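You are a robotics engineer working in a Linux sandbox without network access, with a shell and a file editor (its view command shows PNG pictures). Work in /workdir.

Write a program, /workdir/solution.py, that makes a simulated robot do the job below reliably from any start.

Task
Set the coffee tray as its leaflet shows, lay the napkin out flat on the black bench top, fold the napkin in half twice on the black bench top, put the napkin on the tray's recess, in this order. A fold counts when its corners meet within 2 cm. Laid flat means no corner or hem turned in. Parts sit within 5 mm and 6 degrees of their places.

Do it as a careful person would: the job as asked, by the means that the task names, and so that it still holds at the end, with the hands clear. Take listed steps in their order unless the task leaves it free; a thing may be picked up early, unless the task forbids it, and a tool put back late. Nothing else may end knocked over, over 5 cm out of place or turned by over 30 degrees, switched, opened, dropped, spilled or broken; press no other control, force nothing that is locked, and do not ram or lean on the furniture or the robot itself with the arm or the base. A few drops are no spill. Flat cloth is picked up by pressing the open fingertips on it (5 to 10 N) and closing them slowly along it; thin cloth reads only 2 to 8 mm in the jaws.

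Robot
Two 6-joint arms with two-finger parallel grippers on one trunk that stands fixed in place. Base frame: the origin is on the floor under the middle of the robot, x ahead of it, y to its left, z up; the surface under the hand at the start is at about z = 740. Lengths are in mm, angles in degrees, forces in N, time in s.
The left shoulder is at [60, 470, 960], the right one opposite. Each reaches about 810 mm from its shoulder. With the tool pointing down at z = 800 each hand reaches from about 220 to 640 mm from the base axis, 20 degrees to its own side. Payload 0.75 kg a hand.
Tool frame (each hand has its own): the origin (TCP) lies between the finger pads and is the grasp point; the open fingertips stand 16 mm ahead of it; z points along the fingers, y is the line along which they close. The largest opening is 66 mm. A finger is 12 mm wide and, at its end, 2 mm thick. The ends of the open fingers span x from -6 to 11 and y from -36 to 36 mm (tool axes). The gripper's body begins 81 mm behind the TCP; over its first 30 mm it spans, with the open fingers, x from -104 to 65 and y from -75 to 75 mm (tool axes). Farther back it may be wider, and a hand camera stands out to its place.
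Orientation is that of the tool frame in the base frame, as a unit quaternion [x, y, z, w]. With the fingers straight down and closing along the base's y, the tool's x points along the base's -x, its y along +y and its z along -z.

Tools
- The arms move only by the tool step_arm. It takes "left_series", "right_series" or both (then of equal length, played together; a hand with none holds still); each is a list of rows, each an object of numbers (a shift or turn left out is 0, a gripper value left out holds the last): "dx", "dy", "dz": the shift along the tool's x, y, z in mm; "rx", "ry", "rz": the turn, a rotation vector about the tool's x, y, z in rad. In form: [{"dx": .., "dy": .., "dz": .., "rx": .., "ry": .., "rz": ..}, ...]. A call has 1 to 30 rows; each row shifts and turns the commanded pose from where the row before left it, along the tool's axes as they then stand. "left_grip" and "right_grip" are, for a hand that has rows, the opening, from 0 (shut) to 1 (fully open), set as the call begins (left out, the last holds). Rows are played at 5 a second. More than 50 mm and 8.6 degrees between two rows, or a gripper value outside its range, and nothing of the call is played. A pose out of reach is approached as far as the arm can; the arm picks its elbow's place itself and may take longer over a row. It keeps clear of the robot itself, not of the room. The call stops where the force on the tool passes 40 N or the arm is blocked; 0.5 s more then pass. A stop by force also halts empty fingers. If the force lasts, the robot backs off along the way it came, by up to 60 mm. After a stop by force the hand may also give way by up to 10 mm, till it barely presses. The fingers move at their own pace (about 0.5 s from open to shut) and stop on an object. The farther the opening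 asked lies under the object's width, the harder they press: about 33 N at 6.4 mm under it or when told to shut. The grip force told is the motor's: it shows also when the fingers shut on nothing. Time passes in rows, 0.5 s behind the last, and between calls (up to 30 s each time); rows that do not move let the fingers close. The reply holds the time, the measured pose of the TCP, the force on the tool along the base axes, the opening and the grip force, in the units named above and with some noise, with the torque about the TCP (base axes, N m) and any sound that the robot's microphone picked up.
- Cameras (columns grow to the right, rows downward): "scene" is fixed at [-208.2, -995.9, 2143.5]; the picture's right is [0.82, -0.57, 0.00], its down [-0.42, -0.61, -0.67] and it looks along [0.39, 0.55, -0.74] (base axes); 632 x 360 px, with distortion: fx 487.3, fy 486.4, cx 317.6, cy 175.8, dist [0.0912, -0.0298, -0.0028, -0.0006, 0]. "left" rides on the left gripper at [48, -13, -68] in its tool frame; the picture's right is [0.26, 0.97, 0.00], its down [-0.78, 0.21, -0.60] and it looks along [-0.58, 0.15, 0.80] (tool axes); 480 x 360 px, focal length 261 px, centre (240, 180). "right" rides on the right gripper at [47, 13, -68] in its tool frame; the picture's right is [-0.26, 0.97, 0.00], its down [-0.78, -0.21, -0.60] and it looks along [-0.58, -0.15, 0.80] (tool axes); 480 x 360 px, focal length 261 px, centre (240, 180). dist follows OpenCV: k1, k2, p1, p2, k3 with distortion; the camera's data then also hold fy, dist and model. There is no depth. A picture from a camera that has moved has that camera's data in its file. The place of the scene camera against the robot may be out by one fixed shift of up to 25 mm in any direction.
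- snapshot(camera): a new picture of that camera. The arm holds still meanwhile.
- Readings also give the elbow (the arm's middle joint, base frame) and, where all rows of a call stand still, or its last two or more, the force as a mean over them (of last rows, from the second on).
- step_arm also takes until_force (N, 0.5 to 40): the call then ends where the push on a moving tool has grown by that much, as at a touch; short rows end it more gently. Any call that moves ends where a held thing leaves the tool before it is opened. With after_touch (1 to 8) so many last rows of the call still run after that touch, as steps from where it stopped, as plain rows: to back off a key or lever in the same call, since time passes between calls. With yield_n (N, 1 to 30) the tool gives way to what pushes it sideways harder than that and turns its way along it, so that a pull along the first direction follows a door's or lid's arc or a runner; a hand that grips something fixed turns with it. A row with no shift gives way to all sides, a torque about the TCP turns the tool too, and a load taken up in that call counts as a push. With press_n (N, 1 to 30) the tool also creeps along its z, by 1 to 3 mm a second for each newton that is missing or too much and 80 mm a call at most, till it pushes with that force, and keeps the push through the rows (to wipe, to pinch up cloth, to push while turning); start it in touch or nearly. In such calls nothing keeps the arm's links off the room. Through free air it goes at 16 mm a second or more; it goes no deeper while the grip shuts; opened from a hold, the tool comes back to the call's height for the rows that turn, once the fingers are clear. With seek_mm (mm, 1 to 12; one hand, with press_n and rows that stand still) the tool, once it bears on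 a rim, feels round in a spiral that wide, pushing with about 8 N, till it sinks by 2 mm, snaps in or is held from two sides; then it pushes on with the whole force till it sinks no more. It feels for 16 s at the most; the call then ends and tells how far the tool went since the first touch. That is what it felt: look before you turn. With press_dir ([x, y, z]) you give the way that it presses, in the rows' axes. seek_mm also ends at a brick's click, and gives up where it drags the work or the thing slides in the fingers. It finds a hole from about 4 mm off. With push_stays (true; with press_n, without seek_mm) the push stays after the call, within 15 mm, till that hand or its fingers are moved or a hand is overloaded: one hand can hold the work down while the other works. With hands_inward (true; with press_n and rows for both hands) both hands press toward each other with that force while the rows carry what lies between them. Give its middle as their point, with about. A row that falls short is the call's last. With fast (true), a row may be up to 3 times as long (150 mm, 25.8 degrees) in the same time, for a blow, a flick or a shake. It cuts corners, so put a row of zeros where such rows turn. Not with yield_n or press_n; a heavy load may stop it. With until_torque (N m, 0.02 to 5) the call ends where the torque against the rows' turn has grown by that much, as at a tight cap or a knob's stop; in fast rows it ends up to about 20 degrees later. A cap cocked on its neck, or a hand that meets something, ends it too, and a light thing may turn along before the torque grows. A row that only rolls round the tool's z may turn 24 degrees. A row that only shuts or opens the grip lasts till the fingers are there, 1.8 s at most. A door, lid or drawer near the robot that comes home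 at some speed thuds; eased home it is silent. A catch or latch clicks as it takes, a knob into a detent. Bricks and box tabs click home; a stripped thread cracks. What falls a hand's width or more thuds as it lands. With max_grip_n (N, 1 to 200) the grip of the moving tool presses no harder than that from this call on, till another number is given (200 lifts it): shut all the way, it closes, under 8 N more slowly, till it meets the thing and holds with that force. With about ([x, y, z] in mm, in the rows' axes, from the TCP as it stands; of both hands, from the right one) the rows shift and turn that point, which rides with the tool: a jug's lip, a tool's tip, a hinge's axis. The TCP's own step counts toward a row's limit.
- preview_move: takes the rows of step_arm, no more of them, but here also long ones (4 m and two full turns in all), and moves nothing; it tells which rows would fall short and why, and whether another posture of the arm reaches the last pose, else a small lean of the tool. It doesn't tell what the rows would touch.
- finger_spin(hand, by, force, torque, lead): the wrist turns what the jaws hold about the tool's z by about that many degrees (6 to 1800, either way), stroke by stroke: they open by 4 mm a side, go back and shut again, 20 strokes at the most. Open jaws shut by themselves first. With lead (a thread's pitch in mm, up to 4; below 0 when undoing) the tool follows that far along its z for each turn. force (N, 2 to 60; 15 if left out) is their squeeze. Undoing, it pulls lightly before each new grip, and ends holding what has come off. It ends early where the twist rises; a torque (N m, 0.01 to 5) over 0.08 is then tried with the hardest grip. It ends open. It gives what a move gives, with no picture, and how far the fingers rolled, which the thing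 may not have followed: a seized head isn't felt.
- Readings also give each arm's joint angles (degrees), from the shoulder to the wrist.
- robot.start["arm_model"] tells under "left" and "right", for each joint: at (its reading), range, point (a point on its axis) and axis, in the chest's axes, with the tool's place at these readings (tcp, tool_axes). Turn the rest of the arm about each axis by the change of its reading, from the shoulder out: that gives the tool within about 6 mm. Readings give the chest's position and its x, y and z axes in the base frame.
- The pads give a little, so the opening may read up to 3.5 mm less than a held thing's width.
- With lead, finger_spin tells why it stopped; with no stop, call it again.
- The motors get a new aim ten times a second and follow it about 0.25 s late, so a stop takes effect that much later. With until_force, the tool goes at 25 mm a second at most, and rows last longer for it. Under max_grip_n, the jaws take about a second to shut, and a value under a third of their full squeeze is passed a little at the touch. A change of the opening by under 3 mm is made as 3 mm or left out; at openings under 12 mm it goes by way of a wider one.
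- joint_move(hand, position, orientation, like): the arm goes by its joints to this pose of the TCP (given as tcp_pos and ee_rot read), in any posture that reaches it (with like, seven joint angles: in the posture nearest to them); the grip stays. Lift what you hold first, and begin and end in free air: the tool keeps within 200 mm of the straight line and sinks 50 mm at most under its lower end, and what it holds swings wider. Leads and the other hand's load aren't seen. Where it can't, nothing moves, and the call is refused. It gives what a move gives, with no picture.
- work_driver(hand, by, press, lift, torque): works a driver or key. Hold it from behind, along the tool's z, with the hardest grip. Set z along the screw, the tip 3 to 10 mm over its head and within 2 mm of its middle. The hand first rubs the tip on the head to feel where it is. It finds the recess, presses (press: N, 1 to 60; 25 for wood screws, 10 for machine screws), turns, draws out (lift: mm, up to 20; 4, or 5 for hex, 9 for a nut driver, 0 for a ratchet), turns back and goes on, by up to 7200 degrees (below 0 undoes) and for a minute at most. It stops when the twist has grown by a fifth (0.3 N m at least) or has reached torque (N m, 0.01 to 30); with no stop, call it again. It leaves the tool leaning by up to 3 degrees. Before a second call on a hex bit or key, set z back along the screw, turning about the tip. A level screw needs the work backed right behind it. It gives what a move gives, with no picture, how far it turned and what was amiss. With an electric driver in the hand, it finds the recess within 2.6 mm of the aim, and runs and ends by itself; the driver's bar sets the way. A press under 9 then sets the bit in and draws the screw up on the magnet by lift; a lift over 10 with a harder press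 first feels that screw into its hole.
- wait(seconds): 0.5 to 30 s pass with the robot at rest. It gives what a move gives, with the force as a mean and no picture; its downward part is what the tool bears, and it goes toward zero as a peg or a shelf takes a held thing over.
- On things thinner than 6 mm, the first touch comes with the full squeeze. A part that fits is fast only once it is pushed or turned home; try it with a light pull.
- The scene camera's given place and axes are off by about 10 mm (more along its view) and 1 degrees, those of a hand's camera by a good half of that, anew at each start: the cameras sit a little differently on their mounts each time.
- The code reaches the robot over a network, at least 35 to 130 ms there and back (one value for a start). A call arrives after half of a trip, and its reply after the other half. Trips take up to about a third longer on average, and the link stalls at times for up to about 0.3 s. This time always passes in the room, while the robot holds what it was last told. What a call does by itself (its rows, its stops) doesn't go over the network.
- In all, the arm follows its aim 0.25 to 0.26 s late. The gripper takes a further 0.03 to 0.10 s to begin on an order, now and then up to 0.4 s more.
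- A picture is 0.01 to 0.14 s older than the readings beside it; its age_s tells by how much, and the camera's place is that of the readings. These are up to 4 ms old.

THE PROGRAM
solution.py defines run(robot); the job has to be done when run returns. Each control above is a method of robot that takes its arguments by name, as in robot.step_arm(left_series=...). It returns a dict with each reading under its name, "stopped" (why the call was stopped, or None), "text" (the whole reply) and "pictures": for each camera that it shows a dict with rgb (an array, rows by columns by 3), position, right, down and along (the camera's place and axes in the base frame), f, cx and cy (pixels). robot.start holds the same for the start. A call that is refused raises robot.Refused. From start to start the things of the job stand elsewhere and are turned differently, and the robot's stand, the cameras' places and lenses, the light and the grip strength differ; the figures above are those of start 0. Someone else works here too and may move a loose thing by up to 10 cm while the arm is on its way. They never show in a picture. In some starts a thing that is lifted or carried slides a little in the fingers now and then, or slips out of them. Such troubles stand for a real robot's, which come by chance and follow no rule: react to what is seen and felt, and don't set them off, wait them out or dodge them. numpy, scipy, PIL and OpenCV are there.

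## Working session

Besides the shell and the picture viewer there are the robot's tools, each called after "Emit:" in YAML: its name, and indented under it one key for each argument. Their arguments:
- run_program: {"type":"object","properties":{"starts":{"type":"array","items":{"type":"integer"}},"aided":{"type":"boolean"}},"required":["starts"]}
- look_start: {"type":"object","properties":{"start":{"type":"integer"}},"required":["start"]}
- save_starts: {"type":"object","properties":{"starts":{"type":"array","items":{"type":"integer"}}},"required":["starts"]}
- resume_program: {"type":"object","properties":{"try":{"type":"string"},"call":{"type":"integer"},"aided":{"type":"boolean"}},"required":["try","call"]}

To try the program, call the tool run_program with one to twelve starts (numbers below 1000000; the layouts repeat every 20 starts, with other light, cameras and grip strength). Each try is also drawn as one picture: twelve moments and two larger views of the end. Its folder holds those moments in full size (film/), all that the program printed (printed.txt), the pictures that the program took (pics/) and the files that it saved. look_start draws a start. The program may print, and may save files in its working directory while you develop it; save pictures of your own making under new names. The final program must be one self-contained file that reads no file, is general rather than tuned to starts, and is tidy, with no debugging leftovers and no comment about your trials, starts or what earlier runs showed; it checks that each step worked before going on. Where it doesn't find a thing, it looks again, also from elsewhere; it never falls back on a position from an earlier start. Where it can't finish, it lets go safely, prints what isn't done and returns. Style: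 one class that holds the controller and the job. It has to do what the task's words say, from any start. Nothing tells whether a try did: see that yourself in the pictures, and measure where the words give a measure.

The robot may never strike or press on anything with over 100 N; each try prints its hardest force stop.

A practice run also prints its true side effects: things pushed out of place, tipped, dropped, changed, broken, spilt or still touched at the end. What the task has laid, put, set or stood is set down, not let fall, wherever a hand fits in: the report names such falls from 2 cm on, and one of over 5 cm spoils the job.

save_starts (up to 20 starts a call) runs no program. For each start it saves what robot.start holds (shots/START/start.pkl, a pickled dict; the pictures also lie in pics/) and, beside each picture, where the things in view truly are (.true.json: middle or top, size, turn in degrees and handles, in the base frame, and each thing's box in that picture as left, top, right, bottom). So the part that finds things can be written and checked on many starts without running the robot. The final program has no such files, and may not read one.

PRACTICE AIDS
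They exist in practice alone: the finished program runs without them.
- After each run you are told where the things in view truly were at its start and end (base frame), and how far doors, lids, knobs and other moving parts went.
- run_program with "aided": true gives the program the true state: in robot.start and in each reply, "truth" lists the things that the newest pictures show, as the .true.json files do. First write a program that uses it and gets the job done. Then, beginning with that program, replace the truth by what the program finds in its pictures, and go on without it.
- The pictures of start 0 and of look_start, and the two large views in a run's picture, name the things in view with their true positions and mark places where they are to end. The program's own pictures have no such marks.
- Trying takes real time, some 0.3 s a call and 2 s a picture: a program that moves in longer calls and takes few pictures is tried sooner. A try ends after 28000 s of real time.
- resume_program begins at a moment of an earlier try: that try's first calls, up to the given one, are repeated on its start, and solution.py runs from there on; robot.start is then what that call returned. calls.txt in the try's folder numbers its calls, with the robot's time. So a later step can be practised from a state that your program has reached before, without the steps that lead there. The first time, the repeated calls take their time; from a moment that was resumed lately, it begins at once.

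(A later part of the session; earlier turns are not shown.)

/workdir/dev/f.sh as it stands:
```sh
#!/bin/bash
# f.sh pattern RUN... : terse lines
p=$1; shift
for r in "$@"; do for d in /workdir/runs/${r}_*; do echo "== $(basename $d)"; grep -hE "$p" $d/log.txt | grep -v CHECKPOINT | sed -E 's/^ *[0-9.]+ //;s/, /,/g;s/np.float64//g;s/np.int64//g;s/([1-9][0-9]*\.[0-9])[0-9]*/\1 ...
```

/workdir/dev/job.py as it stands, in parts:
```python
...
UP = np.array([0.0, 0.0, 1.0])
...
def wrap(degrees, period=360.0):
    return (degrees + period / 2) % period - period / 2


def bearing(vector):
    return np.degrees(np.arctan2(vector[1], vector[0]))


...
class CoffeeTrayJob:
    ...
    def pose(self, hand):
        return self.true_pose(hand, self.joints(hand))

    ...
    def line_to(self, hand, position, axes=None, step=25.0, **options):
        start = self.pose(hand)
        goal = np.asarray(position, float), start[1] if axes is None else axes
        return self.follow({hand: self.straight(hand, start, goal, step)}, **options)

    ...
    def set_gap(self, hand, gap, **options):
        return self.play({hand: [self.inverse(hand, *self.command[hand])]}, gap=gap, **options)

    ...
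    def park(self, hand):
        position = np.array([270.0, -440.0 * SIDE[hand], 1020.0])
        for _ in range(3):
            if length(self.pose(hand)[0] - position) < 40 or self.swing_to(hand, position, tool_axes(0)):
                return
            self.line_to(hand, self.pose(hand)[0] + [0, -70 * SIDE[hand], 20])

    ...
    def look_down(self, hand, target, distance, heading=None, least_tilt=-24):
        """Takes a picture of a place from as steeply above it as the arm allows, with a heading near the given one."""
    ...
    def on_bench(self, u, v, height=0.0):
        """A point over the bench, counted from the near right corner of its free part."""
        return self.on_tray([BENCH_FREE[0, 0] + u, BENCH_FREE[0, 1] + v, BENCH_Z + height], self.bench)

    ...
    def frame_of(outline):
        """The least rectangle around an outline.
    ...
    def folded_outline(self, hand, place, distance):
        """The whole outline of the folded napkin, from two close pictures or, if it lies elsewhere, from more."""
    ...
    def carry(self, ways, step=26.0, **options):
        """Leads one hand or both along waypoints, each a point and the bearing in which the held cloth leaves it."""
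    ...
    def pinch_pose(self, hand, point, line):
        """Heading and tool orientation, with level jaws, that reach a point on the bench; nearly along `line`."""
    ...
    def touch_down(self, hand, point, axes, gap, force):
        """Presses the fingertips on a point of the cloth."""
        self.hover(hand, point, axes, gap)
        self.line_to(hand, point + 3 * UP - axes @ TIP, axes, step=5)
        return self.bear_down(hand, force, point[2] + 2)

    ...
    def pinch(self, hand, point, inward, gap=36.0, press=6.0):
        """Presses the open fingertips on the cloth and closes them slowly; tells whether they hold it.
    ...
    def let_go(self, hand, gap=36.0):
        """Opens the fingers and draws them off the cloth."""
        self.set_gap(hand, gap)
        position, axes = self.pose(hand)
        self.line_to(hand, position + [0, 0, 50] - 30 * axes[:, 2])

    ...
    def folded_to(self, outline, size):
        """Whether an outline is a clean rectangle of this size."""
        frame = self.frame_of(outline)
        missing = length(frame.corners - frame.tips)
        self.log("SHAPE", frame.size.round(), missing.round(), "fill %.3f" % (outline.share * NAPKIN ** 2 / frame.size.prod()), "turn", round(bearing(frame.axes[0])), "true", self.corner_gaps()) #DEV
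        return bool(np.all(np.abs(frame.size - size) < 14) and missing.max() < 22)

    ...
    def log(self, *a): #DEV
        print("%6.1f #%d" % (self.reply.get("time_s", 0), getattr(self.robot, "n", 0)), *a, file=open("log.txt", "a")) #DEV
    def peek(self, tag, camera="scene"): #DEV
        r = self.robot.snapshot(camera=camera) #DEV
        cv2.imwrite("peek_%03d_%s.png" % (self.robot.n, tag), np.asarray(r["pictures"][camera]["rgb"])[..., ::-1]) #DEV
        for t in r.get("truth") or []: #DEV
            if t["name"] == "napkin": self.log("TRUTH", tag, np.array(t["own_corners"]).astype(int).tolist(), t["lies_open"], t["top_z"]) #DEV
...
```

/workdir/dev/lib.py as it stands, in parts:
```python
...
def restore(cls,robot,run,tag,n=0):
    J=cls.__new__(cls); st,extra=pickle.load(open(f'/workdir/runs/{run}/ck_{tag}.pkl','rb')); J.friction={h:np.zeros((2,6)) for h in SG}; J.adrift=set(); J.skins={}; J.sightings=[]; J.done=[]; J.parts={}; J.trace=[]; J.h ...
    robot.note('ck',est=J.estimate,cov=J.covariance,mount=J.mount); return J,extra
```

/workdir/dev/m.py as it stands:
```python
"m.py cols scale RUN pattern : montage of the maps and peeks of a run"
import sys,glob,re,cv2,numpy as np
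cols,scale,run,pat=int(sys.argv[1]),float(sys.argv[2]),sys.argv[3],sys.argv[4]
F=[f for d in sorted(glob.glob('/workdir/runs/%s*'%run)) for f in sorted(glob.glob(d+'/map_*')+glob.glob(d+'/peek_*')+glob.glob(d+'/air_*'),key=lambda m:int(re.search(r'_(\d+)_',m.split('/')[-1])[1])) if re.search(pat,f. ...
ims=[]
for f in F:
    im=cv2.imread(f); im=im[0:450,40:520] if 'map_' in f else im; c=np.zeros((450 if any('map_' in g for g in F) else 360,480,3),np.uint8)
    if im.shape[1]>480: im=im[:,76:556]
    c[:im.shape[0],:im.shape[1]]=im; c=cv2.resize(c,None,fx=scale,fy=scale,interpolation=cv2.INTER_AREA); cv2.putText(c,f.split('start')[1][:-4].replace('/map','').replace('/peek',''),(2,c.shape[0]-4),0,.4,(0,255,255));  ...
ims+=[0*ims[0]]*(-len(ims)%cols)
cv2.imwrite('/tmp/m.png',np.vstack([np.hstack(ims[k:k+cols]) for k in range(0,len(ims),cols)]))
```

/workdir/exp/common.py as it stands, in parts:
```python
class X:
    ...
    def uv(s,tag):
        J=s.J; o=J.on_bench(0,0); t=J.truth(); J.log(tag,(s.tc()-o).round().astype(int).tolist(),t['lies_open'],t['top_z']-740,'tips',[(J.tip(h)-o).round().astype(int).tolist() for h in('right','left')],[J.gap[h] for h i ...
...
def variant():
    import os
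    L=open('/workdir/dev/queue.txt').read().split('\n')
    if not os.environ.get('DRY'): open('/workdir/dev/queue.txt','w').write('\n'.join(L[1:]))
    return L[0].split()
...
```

```bash
cd /workdir && cat > exp/g3.py <<'E'
exec(open('/workdir/exp/common.py').read())
def run(robot):
    V=variant(); robot=Rec(robot); J,e=restore(CoffeeTrayJob,robot,V[0],V[1],int(V[2])); J.log('VARIANT',V); x=X(J,robot)
    d,force,gap,grip,hz=map(float,V[3:8])
    F=J.frame_of(J.folded_outline('left',J.on_bench(110,180),350)); way=bearing(F.axes[0]); h='left'
    p=F.middle+d*F.axes[0]
    hd,R=J.pinch_pose(h,p,way); J.heading[h]=hd; J.twist[h]=wrap(hd-way); J.touch_down(h,p,R,gap,force); x.uv('press'); J.log('F',J.reply[h+'_ft_force'])
    J.set_gap(h,0,max_grip_n=grip); J.set_gap(h,0,max_grip_n=200); x.uv('mid')
    stroke = ((330, hz), (250, hz*.65), (80, 15), (50, 8))
    J.carry({h: [(p + 120 * UP, way), (p + hz * UP, way), (J.on_bench(120, *stroke[0]), 0)]}, rest=2); x.uv('hang'); J.look_down('right',J.on_bench(120,330,100),420,None,20); J.peek('h','right')
    J.carry({h: [(J.on_bench(120, v, z), 0) for v, z in stroke[1:]]}, rest=2) if J.park('right') is None else 0
    J.let_go(h); J.folded_to(J.folded_outline('left',J.on_bench(125,120),270),148); x.uv('end')
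E
printf '080_start7 f1_278 278 -10 18 44 20 190\n080_start7 f1_278 278 -10 25 44 200 190\n080_start7 f1_278 278 -20 18 36 20 190\n' > dev/queue.txt; python3 dev/build.py exp/g3.py
```

```text
(no output)
```

Emit:
resume_program:
  try: "080_start7"
  call: 278
  aided: true

```text
start 7: the program ran to its end; ended at 563 s after 23 calls; force stops 0; side effects: none; picture: runs/082_start7/film.png
truly, at the start (base frame, mm): small water glass middle [581.0, -346.0, 776.0], turned -99.0 degrees; brass candle dish middle [508.0, -340.0, 746.0], turned -91.0 degrees; mini pumpkin middle [552.0, -435.0, 763.0], turned -37.0 degrees; red sugar pot middle [428.0, -341.0, 759.0], turned -105.0 degrees; little cream jug middle [346.0, -338.0, 766.0], turned 2.0 degrees; little saucer middle [395.0, -426.0, 748.0], turned -90.0 degrees; green coffee cup middle [302.0, -416.0, 765.0], turned -82.0 degrees; wooden sugar lid middle [465.0, -420.0, 753.0], turned -90.0 degrees; night light candle middle [730.0, -271.0, 751.0], turned -150.0 degrees; napkin middle [502.0, 84.0, 755.0], its own corners [[531.0, 180.0, 741.0], [486.0, 103.0, 740.0], [418.0, 3.0, 741.0], [510.0, 64.0, 776.0]], 23% lying open; black bench top top [545.0, -67.0, 740.0], turned 90.0 degrees; tray's recess top [391.0, -172.0, 748.0], turned -90.0 degrees; stem tape middle [475.0, -535.0, 749.0], turned -90.0 degrees; raffia spool middle [395.0, -535.0, 754.0], turned -90.0 degrees; votive middle [555.0, -530.0, 753.0], turned -90.0 degrees; oak coffee tray middle [460.0, -172.0, 749.0], turned -90.0 degrees
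truly, at the end (base frame, mm): small water glass middle [581.0, -346.0, 776.0], turned -99.0 degrees; brass candle dish middle [508.0, -340.0, 746.0], turned -91.0 degrees; mini pumpkin middle [552.0, -435.0, 763.0], turned -37.0 degrees; red sugar pot middle [428.0, -341.0, 759.0], turned -105.0 degrees; little cream jug middle [346.0, -338.0, 766.0], turned 2.0 degrees; little saucer middle [395.0, -426.0, 748.0], turned -90.0 degrees; green coffee cup middle [302.0, -416.0, 765.0], turned -82.0 degrees; wooden sugar lid middle [465.0, -420.0, 753.0], turned -90.0 degrees; night light candle middle [730.0, -271.0, 751.0], turned -150.0 degrees; napkin middle [392.0, 91.0, 750.0], its own corners [[461.0, 233.0, 741.0], [360.0, 64.0, 741.0], [302.0, 115.0, 743.0], [296.0, 115.0, 746.0]], 33% lying open; black bench top top [545.0, -67.0, 740.0], turned 90.0 degrees; tray's recess top [391.0, -172.0, 748.0], turned -90.0 degrees; pin frog middle [315.0, -535.0, 750.0], turned -90.0 degrees; raffia spool middle [395.0, -535.0, 754.0], turned -90.0 degrees; oak coffee tray middle [460.0, -172.0, 749.0], turned -90.0 degrees; stem tape middle [475.0, -535.0, 749.0], turned -90.0 degrees
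truly, parts that move: brown box inner wall turns from 90 (shut) to 0 (open) degrees: -0 at the start, -0 to -0 on the way, -0 at the end; brown box right front ear turns from 90 (shut) to 0 (open) degrees: -0 at the start, -0 to -0 on the way, -0 at the end; brown box wall top turns from 90 (shut) to 0 (open) degrees: -0 at the start, -0 to -0 on the way, -0 at the end; brown box front wall turns from 90 (shut) to 0 (open) degrees: -0 at the start, -0 to -0 on the way, -0 at the end
```

Emit:
resume_program:
  try: "080_start7"
  call: 278
  aided: true

```text
start 7: the program ran to its end; ended at 566 s after 23 calls; force stops 0; side effects: none; picture: runs/083_start7/film.png
truly, at the start (base frame, mm): small water glass middle [581.0, -346.0, 776.0], turned -99.0 degrees; brass candle dish middle [508.0, -340.0, 746.0], turned -91.0 degrees; mini pumpkin middle [552.0, -435.0, 763.0], turned -37.0 degrees; red sugar pot middle [428.0, -341.0, 759.0], turned -105.0 degrees; little cream jug middle [346.0, -338.0, 766.0], turned 2.0 degrees; little saucer middle [395.0, -426.0, 748.0], turned -90.0 degrees; green coffee cup middle [302.0, -416.0, 765.0], turned -82.0 degrees; wooden sugar lid middle [465.0, -420.0, 753.0], turned -90.0 degrees; night light candle middle [730.0, -271.0, 751.0], turned -150.0 degrees; napkin middle [502.0, 84.0, 755.0], its own corners [[531.0, 180.0, 741.0], [486.0, 103.0, 740.0], [418.0, 3.0, 741.0], [510.0, 64.0, 776.0]], 23% lying open; black bench top top [545.0, -67.0, 740.0], turned 90.0 degrees; tray's recess top [391.0, -172.0, 748.0], turned -90.0 degrees; stem tape middle [475.0, -535.0, 749.0], turned -90.0 degrees; raffia spool middle [395.0, -535.0, 754.0], turned -90.0 degrees; votive middle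 [555.0, -530.0, 753.0], turned -90.0 degrees; oak coffee tray middle [460.0, -172.0, 749.0], turned -90.0 degrees
truly, at the end (base frame, mm): small water glass middle [581.0, -346.0, 776.0], turned -99.0 degrees; brass candle dish middle [508.0, -340.0, 746.0], turned -91.0 degrees; mini pumpkin middle [552.0, -435.0, 763.0], turned -37.0 degrees; red sugar pot middle [428.0, -341.0, 759.0], turned -105.0 degrees; little cream jug middle [346.0, -338.0, 766.0], turned 2.0 degrees; little saucer middle [395.0, -426.0, 748.0], turned -90.0 degrees; green coffee cup middle [302.0, -416.0, 765.0], turned -82.0 degrees; wooden sugar lid middle [465.0, -420.0, 753.0], turned -90.0 degrees; night light candle middle [730.0, -271.0, 751.0], turned -150.0 degrees; napkin middle [390.0, 91.0, 752.0], its own corners [[437.0, 236.0, 741.0], [397.0, 38.0, 741.0], [318.0, 121.0, 741.0], [306.0, 122.0, 741.0]], 31% lying open; black bench top top [545.0, -67.0, 740.0], turned 90.0 degrees; tray's recess top [391.0, -172.0, 748.0], turned -90.0 degrees; pin frog middle [315.0, -535.0, 750.0], turned -90.0 degrees; raffia spool middle [395.0, -535.0, 754.0], turned -90.0 degrees; oak coffee tray middle [460.0, -172.0, 749.0], turned -90.0 degrees; stem tape middle [475.0, -535.0, 749.0], turned -90.0 degrees
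truly, parts that move: brown box inner wall turns from 90 (shut) to 0 (open) degrees: -0 at the start, -0 to -0 on the way, -0 at the end; brown box right front ear turns from 90 (shut) to 0 (open) degrees: -0 at the start, -0 to -0 on the way, -0 at the end; brown box wall top turns from 90 (shut) to 0 (open) degrees: -0 at the start, -0 to -0 on the way, -0 at the end; brown box front wall turns from 90 (shut) to 0 (open) degrees: -0 at the start, -0 to -0 on the way, -0 at the end
```

Emit:
resume_program:
  try: "080_start7"
  call: 278
  aided: true

```text
start 7: the program ran to its end; ended at 564 s after 23 calls; force stops 0; side effects: none; picture: runs/084_start7/film.png
truly, at the start (base frame, mm): small water glass middle [581.0, -346.0, 776.0], turned -99.0 degrees; brass candle dish middle [508.0, -340.0, 746.0], turned -91.0 degrees; mini pumpkin middle [552.0, -435.0, 763.0], turned -37.0 degrees; red sugar pot middle [428.0, -341.0, 759.0], turned -105.0 degrees; little cream jug middle [346.0, -338.0, 766.0], turned 2.0 degrees; little saucer middle [395.0, -426.0, 748.0], turned -90.0 degrees; green coffee cup middle [302.0, -416.0, 765.0], turned -82.0 degrees; wooden sugar lid middle [465.0, -420.0, 753.0], turned -90.0 degrees; night light candle middle [730.0, -271.0, 751.0], turned -150.0 degrees; napkin middle [502.0, 84.0, 755.0], its own corners [[531.0, 180.0, 741.0], [486.0, 103.0, 740.0], [418.0, 3.0, 741.0], [510.0, 64.0, 776.0]], 23% lying open; black bench top top [545.0, -67.0, 740.0], turned 90.0 degrees; tray's recess top [391.0, -172.0, 748.0], turned -90.0 degrees; stem tape middle [475.0, -535.0, 749.0], turned -90.0 degrees; raffia spool middle [395.0, -535.0, 754.0], turned -90.0 degrees; votive middle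 [555.0, -530.0, 753.0], turned -90.0 degrees; oak coffee tray middle [460.0, -172.0, 749.0], turned -90.0 degrees
truly, at the end (base frame, mm): small water glass middle [581.0, -346.0, 776.0], turned -99.0 degrees; brass candle dish middle [508.0, -340.0, 746.0], turned -91.0 degrees; mini pumpkin middle [552.0, -435.0, 763.0], turned -37.0 degrees; red sugar pot middle [428.0, -341.0, 759.0], turned -105.0 degrees; little cream jug middle [346.0, -338.0, 766.0], turned 2.0 degrees; little saucer middle [395.0, -426.0, 748.0], turned -90.0 degrees; green coffee cup middle [302.0, -416.0, 765.0], turned -82.0 degrees; wooden sugar lid middle [465.0, -420.0, 753.0], turned -90.0 degrees; night light candle middle [730.0, -271.0, 751.0], turned -150.0 degrees; napkin middle [390.0, 101.0, 750.0], its own corners [[305.0, 195.0, 741.0], [442.0, 79.0, 741.0], [328.0, 123.0, 741.0], [313.0, 123.0, 742.0]], 33% lying open; black bench top top [545.0, -67.0, 740.0], turned 90.0 degrees; tray's recess top [391.0, -172.0, 748.0], turned -90.0 degrees; pin frog middle [315.0, -535.0, 750.0], turned -90.0 degrees; raffia spool middle [395.0, -535.0, 754.0], turned -90.0 degrees; oak coffee tray middle [460.0, -172.0, 749.0], turned -90.0 degrees; stem tape middle [475.0, -535.0, 749.0], turned -90.0 degrees
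truly, parts that move: brown box inner wall turns from 90 (shut) to 0 (open) degrees: -0 at the start, -0 to -0 on the way, -0 at the end; brown box right front ear turns from 90 (shut) to 0 (open) degrees: -0 at the start, -0 to -0 on the way, -0 at the end; brown box wall top turns from 90 (shut) to 0 (open) degrees: -0 at the start, -0 to -0 on the way, -0 at the end; brown box front wall turns from 90 (shut) to 0 (open) degrees: -0 at the start, -0 to -0 on the way, -0 at the end
```

```bash
cd /workdir; bash dev/f.sh "VARIANT|STOP| mid | hang | end |SHAPE| F " 082 083 084; python3 dev/m.py 3 0.8 '08[234]' 'peek|3.._folded'
```

```text
== 082_start7
#278 VARIANT ['080_start7','f1_278','278','-10','18','44','20','190']
#287 F [1.7,-0.9,23.5]
#289 mid [[76,328,1],[63,50,1],[54,69,8],[75,313,9]] 0.47 17 L[[133,185,2]] [35.8,1.7]
#290 hang [[169,391,1],[113,180,1],[67,316,53],[60,340,55]] 0.18 200 L[[120,330,188]] [35.8,1.7]
#301 SHAPE [200. 235.] [ 3. 97. 15. 87.] fill 0.62 turn 10 true [7,77,82,197,198,203]
#301 end [[206,288,1],[105,119,1],[47,170,3],[41,170,6]] 0.33 30 L[[71,112,178]] [65.8,65.5]
== 083_start7
#278 VARIANT ['080_start7','f1_278','278','-10','25','44','200','190']
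#287 F [-0.3,0.9,27.8]
#289 mid [[77,328,1],[63,50,1],[55,70,9],[75,313,9]] 0.47 17 L[[132,184,2]] [35.8,4.6]
#290 hang [[158,390,1],[118,178,1],[64,317,53],[62,344,55]] 0.18 201 L[[120,331,188]] [35.8,1.7]
#301 SHAPE [152. 283.] [66. 47. 54. 75.] fill 0.64 turn -22 true [12,115,124,165,174,202]
#301 end [[182,291,1],[142,93,1],[63,176,1],[51,177,1]] 0.31 36 L[[71,112,179]] [65.8,65.5]
== 084_start7
#278 VARIANT ['080_start7','f1_278','278','-20','18','36','20','190']
#287 F [2.1,-1.5,24]
#289 mid [[74,328,1],[63,51,1],[55,68,9],[73,311,10]] 0.47 16 L[[123,186,2]] [35.8,1.7]
#290 hang [[42,340,1],[179,181,1],[88,306,51],[68,339,56]] 0.2 201 L[[120,331,188]] [35.8,1.7]
#301 SHAPE [188. 235.] [ 2. 98. 79. 11.] fill 0.64 turn 7 true [15,72,76,122,136,180]
#301 end [[50,250,1],[187,134,1],[73,178,1],[58,178,2]] 0.33 38 L[[71,112,179]] [65.8,65.8]
```

View /tmp/m.png

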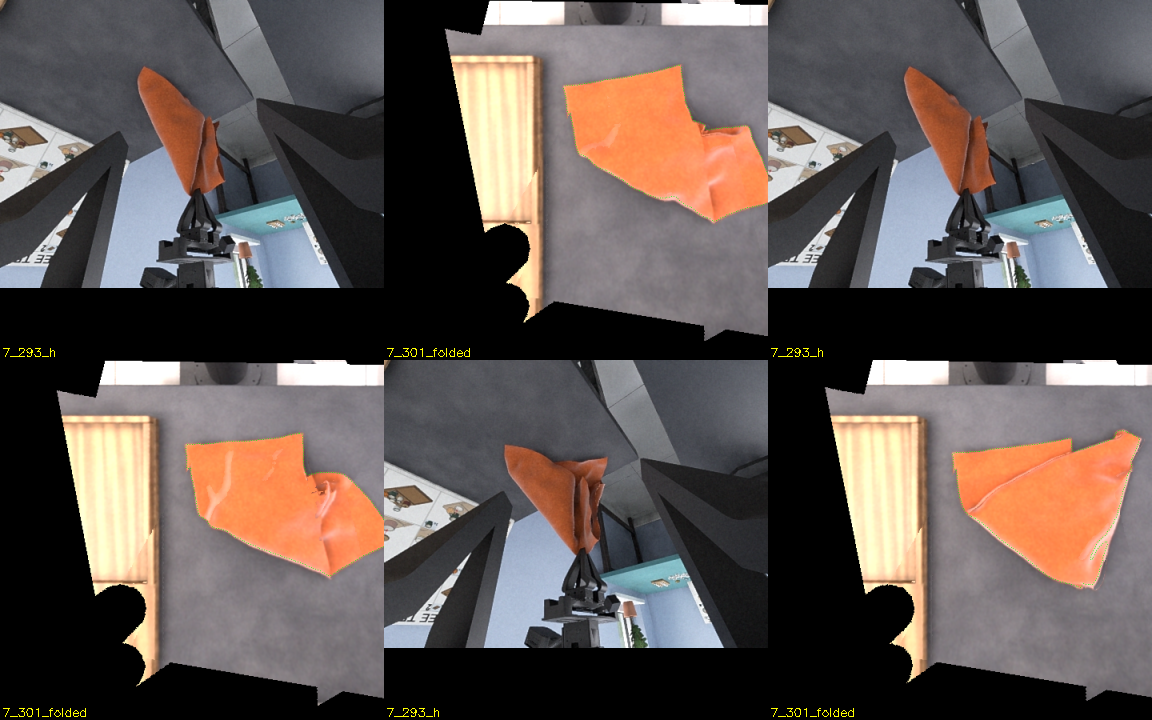

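```bash
cd /workdir
cat > exp/g3.py <<'E'
exec(open('/workdir/exp/common.py').read())
def run(robot):
    V=variant(); robot=Rec(robot); J,e=restore(CoffeeTrayJob,robot,V[0],V[1],int(V[2])); J.log('VARIANT',V[3:]); x=X(J,robot)
    d,force,gap,pre,hz=map(float,V[3:8])
    F=J.frame_of(J.folded_outline('left',J.on_bench(110,180),350)); way=bearing(F.axes[0]); h='left'
    def close():
        J.set_gap(h,0,max_grip_n=7); J.set_gap(h,0,max_grip_n=200)
    if pre:
        J.pinch(h,F.middle+60*F.axes[0],way,pre,7); x.uv('pre'); J.line_to(h,J.pose(h)[0]+8*UP,rest=1); J.set_gap(h,30); J.line_to(h,J.pose(h)[0]+40*UP); x.uv('pre')
    p=F.middle+d*F.axes[0]
    hd,R=J.pinch_pose(h,p,way); J.heading[h]=hd; J.twist[h]=wrap(hd-way); J.touch_down(h,p,R,gap,force); close(); x.uv('mid')
    J.look_down('right',p,330,None,20); J.peek('m','right'); J.park('right')
    stroke = ((330, hz), (250, hz*.65), (80, 15), (50, 8))
    J.carry({h: [(p + 120 * UP, way), (p + hz * UP, way), (J.on_bench(120, *stroke[0]), 0)]}, rest=2); x.uv('hang'); J.look_down('right',J.on_bench(120,330,100),330,None,30); J.peek('h','right'); J.park('right')
    J.carry({h: [(J.on_bench(120, v, z), 0) for v, z in stroke[1:]]}, rest=2)
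    J.let_go(h); J.folded_to(J.folded_outline('left',J.on_bench(125,120),270),148); x.uv('end')
E
printf '080_start7 f1_278 278 -10 7 56 0 190\n080_start7 f1_278 278 -10 7 66 0 190\n080_start7 f1_278 278 -10 6 40 36 190\n' > dev/queue.txt; python3 dev/build.py exp/g3.py
```

```text
(no output)
```

Emit:
resume_program:
  try: "080_start7"
  call: 278
  aided: true

```text
start 7: the program ran to its end; ended at 573 s after 27 calls; force stops 0; side effects: none; picture: runs/085_start7/film.png
truly, at the start (base frame, mm): small water glass middle [581.0, -346.0, 776.0], turned -99.0 degrees; brass candle dish middle [508.0, -340.0, 746.0], turned -91.0 degrees; mini pumpkin middle [552.0, -435.0, 763.0], turned -37.0 degrees; red sugar pot middle [428.0, -341.0, 759.0], turned -105.0 degrees; little cream jug middle [346.0, -338.0, 766.0], turned 2.0 degrees; little saucer middle [395.0, -426.0, 748.0], turned -90.0 degrees; green coffee cup middle [302.0, -416.0, 765.0], turned -82.0 degrees; wooden sugar lid middle [465.0, -420.0, 753.0], turned -90.0 degrees; night light candle middle [730.0, -271.0, 751.0], turned -150.0 degrees; napkin middle [502.0, 84.0, 755.0], its own corners [[531.0, 180.0, 741.0], [486.0, 103.0, 740.0], [418.0, 3.0, 741.0], [510.0, 64.0, 776.0]], 23% lying open; black bench top top [545.0, -67.0, 740.0], turned 90.0 degrees; tray's recess top [391.0, -172.0, 748.0], turned -90.0 degrees; stem tape middle [475.0, -535.0, 749.0], turned -90.0 degrees; raffia spool middle [395.0, -535.0, 754.0], turned -90.0 degrees; votive middle [555.0, -530.0, 753.0], turned -90.0 degrees; oak coffee tray middle [460.0, -172.0, 749.0], turned -90.0 degrees
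truly, at the end (base frame, mm): small water glass middle [581.0, -346.0, 776.0], turned -99.0 degrees; brass candle dish middle [508.0, -340.0, 746.0], turned -91.0 degrees; mini pumpkin middle [552.0, -435.0, 763.0], turned -37.0 degrees; red sugar pot middle [428.0, -341.0, 759.0], turned -105.0 degrees; little cream jug middle [346.0, -338.0, 766.0], turned 2.0 degrees; little saucer middle [395.0, -426.0, 748.0], turned -90.0 degrees; green coffee cup middle [302.0, -416.0, 765.0], turned -82.0 degrees; wooden sugar lid middle [465.0, -420.0, 753.0], turned -90.0 degrees; night light candle middle [730.0, -271.0, 751.0], turned -150.0 degrees; napkin middle [383.0, 55.0, 744.0], its own corners [[309.0, 127.0, 741.0], [313.0, 121.0, 742.0], [306.0, 113.0, 741.0], [313.0, 109.0, 746.0]], 25% lying open; black bench top top [545.0, -67.0, 740.0], turned 90.0 degrees; tray's recess top [391.0, -172.0, 748.0], turned -90.0 degrees; pin frog middle [315.0, -535.0, 750.0], turned -90.0 degrees; raffia spool middle [395.0, -535.0, 754.0], turned -90.0 degrees; oak coffee tray middle [460.0, -172.0, 749.0], turned -90.0 degrees; stem tape middle [475.0, -535.0, 749.0], turned -90.0 degrees
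truly, parts that move: brown box inner wall turns from 90 (shut) to 0 (open) degrees: -0 at the start, -0 to -0 on the way, -0 at the end; brown box right front ear turns from 90 (shut) to 0 (open) degrees: -0 at the start, -0 to -0 on the way, -0 at the end; brown box wall top turns from 90 (shut) to 0 (open) degrees: -0 at the start, -0 to -0 on the way, -0 at the end; brown box front wall turns from 90 (shut) to 0 (open) degrees: -0 at the start, -0 to -0 on the way, -0 at the end
```

Emit:
resume_program:
  try: "080_start7"
  call: 278
  aided: true

```text
start 7: the program ran to its end; ended at 574 s after 27 calls; force stops 0; side effects: none; picture: runs/086_start7/film.png
truly, at the start (base frame, mm): small water glass middle [581.0, -346.0, 776.0], turned -99.0 degrees; brass candle dish middle [508.0, -340.0, 746.0], turned -91.0 degrees; mini pumpkin middle [552.0, -435.0, 763.0], turned -37.0 degrees; red sugar pot middle [428.0, -341.0, 759.0], turned -105.0 degrees; little cream jug middle [346.0, -338.0, 766.0], turned 2.0 degrees; little saucer middle [395.0, -426.0, 748.0], turned -90.0 degrees; green coffee cup middle [302.0, -416.0, 765.0], turned -82.0 degrees; wooden sugar lid middle [465.0, -420.0, 753.0], turned -90.0 degrees; night light candle middle [730.0, -271.0, 751.0], turned -150.0 degrees; napkin middle [502.0, 84.0, 755.0], its own corners [[531.0, 180.0, 741.0], [486.0, 103.0, 740.0], [418.0, 3.0, 741.0], [510.0, 64.0, 776.0]], 23% lying open; black bench top top [545.0, -67.0, 740.0], turned 90.0 degrees; tray's recess top [391.0, -172.0, 748.0], turned -90.0 degrees; stem tape middle [475.0, -535.0, 749.0], turned -90.0 degrees; raffia spool middle [395.0, -535.0, 754.0], turned -90.0 degrees; votive middle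 [555.0, -530.0, 753.0], turned -90.0 degrees; oak coffee tray middle [460.0, -172.0, 749.0], turned -90.0 degrees
truly, at the end (base frame, mm): small water glass middle [581.0, -346.0, 776.0], turned -99.0 degrees; brass candle dish middle [508.0, -340.0, 746.0], turned -91.0 degrees; mini pumpkin middle [552.0, -435.0, 763.0], turned -37.0 degrees; red sugar pot middle [428.0, -341.0, 759.0], turned -105.0 degrees; little cream jug middle [346.0, -338.0, 766.0], turned 2.0 degrees; little saucer middle [395.0, -426.0, 748.0], turned -90.0 degrees; green coffee cup middle [302.0, -416.0, 765.0], turned -82.0 degrees; wooden sugar lid middle [465.0, -420.0, 753.0], turned -90.0 degrees; night light candle middle [730.0, -271.0, 751.0], turned -150.0 degrees; napkin middle [386.0, 46.0, 744.0], its own corners [[310.0, 123.0, 741.0], [321.0, 109.0, 742.0], [311.0, 98.0, 741.0], [313.0, 111.0, 749.0]], 27% lying open; black bench top top [545.0, -67.0, 740.0], turned 90.0 degrees; tray's recess top [391.0, -172.0, 748.0], turned -90.0 degrees; pin frog middle [315.0, -535.0, 750.0], turned -90.0 degrees; raffia spool middle [395.0, -535.0, 754.0], turned -90.0 degrees; oak coffee tray middle [460.0, -172.0, 749.0], turned -90.0 degrees; stem tape middle [475.0, -535.0, 749.0], turned -90.0 degrees
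truly, parts that move: brown box inner wall turns from 90 (shut) to 0 (open) degrees: -0 at the start, -0 to -0 on the way, -0 at the end; brown box right front ear turns from 90 (shut) to 0 (open) degrees: -0 at the start, -0 to -0 on the way, -0 at the end; brown box wall top turns from 90 (shut) to 0 (open) degrees: -0 at the start, -0 to -0 on the way, -0 at the end; brown box front wall turns from 90 (shut) to 0 (open) degrees: -0 at the start, -0 to -0 on the way, -0 at the end
```

Emit:
resume_program:
  try: "080_start7"
  call: 278
  aided: true

```text
start 7: the program ran to its end; ended at 597 s after 42 calls; force stops 0; side effects: none; picture: runs/087_start7/film.png
truly, at the start (base frame, mm): small water glass middle [581.0, -346.0, 776.0], turned -99.0 degrees; brass candle dish middle [508.0, -340.0, 746.0], turned -91.0 degrees; mini pumpkin middle [552.0, -435.0, 763.0], turned -37.0 degrees; red sugar pot middle [428.0, -341.0, 759.0], turned -105.0 degrees; little cream jug middle [346.0, -338.0, 766.0], turned 2.0 degrees; little saucer middle [395.0, -426.0, 748.0], turned -90.0 degrees; green coffee cup middle [302.0, -416.0, 765.0], turned -82.0 degrees; wooden sugar lid middle [465.0, -420.0, 753.0], turned -90.0 degrees; night light candle middle [730.0, -271.0, 751.0], turned -150.0 degrees; napkin middle [502.0, 84.0, 755.0], its own corners [[531.0, 180.0, 741.0], [486.0, 103.0, 740.0], [418.0, 3.0, 741.0], [510.0, 64.0, 776.0]], 23% lying open; black bench top top [545.0, -67.0, 740.0], turned 90.0 degrees; tray's recess top [391.0, -172.0, 748.0], turned -90.0 degrees; stem tape middle [475.0, -535.0, 749.0], turned -90.0 degrees; raffia spool middle [395.0, -535.0, 754.0], turned -90.0 degrees; votive middle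 [555.0, -530.0, 753.0], turned -90.0 degrees; oak coffee tray middle [460.0, -172.0, 749.0], turned -90.0 degrees
truly, at the end (base frame, mm): small water glass middle [581.0, -346.0, 776.0], turned -99.0 degrees; brass candle dish middle [508.0, -340.0, 746.0], turned -91.0 degrees; mini pumpkin middle [552.0, -435.0, 763.0], turned -37.0 degrees; red sugar pot middle [428.0, -341.0, 759.0], turned -105.0 degrees; little cream jug middle [346.0, -338.0, 766.0], turned 2.0 degrees; little saucer middle [395.0, -426.0, 748.0], turned -90.0 degrees; green coffee cup middle [302.0, -416.0, 765.0], turned -82.0 degrees; wooden sugar lid middle [465.0, -420.0, 753.0], turned -90.0 degrees; night light candle middle [730.0, -271.0, 751.0], turned -150.0 degrees; napkin middle [390.0, 97.0, 748.0], its own corners [[438.0, 235.0, 741.0], [426.0, 114.0, 741.0], [298.0, 108.0, 742.0], [304.0, 116.0, 741.0]], 36% lying open; black bench top top [545.0, -67.0, 740.0], turned 90.0 degrees; tray's recess top [391.0, -172.0, 748.0], turned -90.0 degrees; pin frog middle [315.0, -535.0, 750.0], turned -90.0 degrees; raffia spool middle [395.0, -535.0, 754.0], turned -90.0 degrees; oak coffee tray middle [460.0, -172.0, 749.0], turned -90.0 degrees; stem tape middle [475.0, -535.0, 749.0], turned -90.0 degrees
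truly, parts that move: brown box inner wall turns from 90 (shut) to 0 (open) degrees: -0 at the start, -0 to -0 on the way, -0 at the end; brown box right front ear turns from 90 (shut) to 0 (open) degrees: -0 at the start, -0 to -0 on the way, -0 at the end; brown box wall top turns from 90 (shut) to 0 (open) degrees: -0 at the start, -0 to -0 on the way, -0 at the end; brown box front wall turns from 90 (shut) to 0 (open) degrees: -0 at the start, -0 to -0 on the way, -0 at the end
```

```bash
cd /workdir; bash dev/f.sh "VARIANT|STOP| mid | pre | hang | end |SHAPE| F " 085 086 087; python3 dev/m.py 3 0.9 '08[567]' 'peek|3.._folded'
```

```text
== 085_start7
#278 VARIANT ['-10','7','56','0','190']
#289 mid [[75,317,1],[64,61,1],[66,62,10],[75,304,7]] 0.45 21 L[[135,187,2]] [35.8,6.7]
#294 hang [[53,332,55],[63,327,55],[54,318,61],[87,370,67]] 0.1 200 L[[120,332,187]] [65.8,3.1]
#305 SHAPE [150. 157.] [ 6.  2. 13.  5.] fill 0.95 turn 5 true [7,9,11,13,14,19]
#305 end [[54,182,1],[58,176,2],[51,168,1],[58,164,6]] 0.25 25 L[[72,115,180]] [65.8,66]
== 086_start7
#278 VARIANT ['-10','7','66','0','190']
#289 mid [[73,309,1],[63,74,1],[66,75,11],[75,298,11]] 0.41 41 L[[133,184,2]] [35.8,3.1]
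#294 hang [[57,321,60],[69,315,67],[59,307,73],[58,344,72]] 0.08 214 L[[121,330,187]] [65.8,2.2]
#305 SHAPE [152. 165.] [ 5. 11. 11.  3.] fill 0.93 turn 4 true [11,15,15,15,18,25]
#305 end [[55,178,1],[66,164,2],[56,153,1],[58,166,9]] 0.27 24 L[[71,114,180]] [65.8,66]
== 087_start7
#278 VARIANT ['-10','6','40','36','190']
#290 pre [[93,335,1],[81,46,1],[84,47,9],[98,329,5]] 0.46 23 L[[203,183,2]] [35.8,2.4]
#293 pre [[93,337,1],[82,45,1],[84,46,9],[98,332,6]] 0.47 22 L[[202,191,43]] [35.8,30.2]
#304 mid [[94,332,1],[79,54,1],[77,61,9],[94,318,5]] 0.44 36 L[[133,186,2]] [35.8,1.7]
#309 hang [[161,344,1],[167,221,1],[64,321,56],[69,345,54]] 0.15 200 L[[120,333,186]] [65.8,1.7]
#320 SHAPE [201. 240.] [  4. 114.  33.  47.] fill 0.66 turn 12 true [10,122,122,128,179,189]
#320 end [[183,290,1],[171,169,1],[43,163,2],[49,171,1]] 0.36 30 L[[72,113,177]] [65.8,65.5]
```

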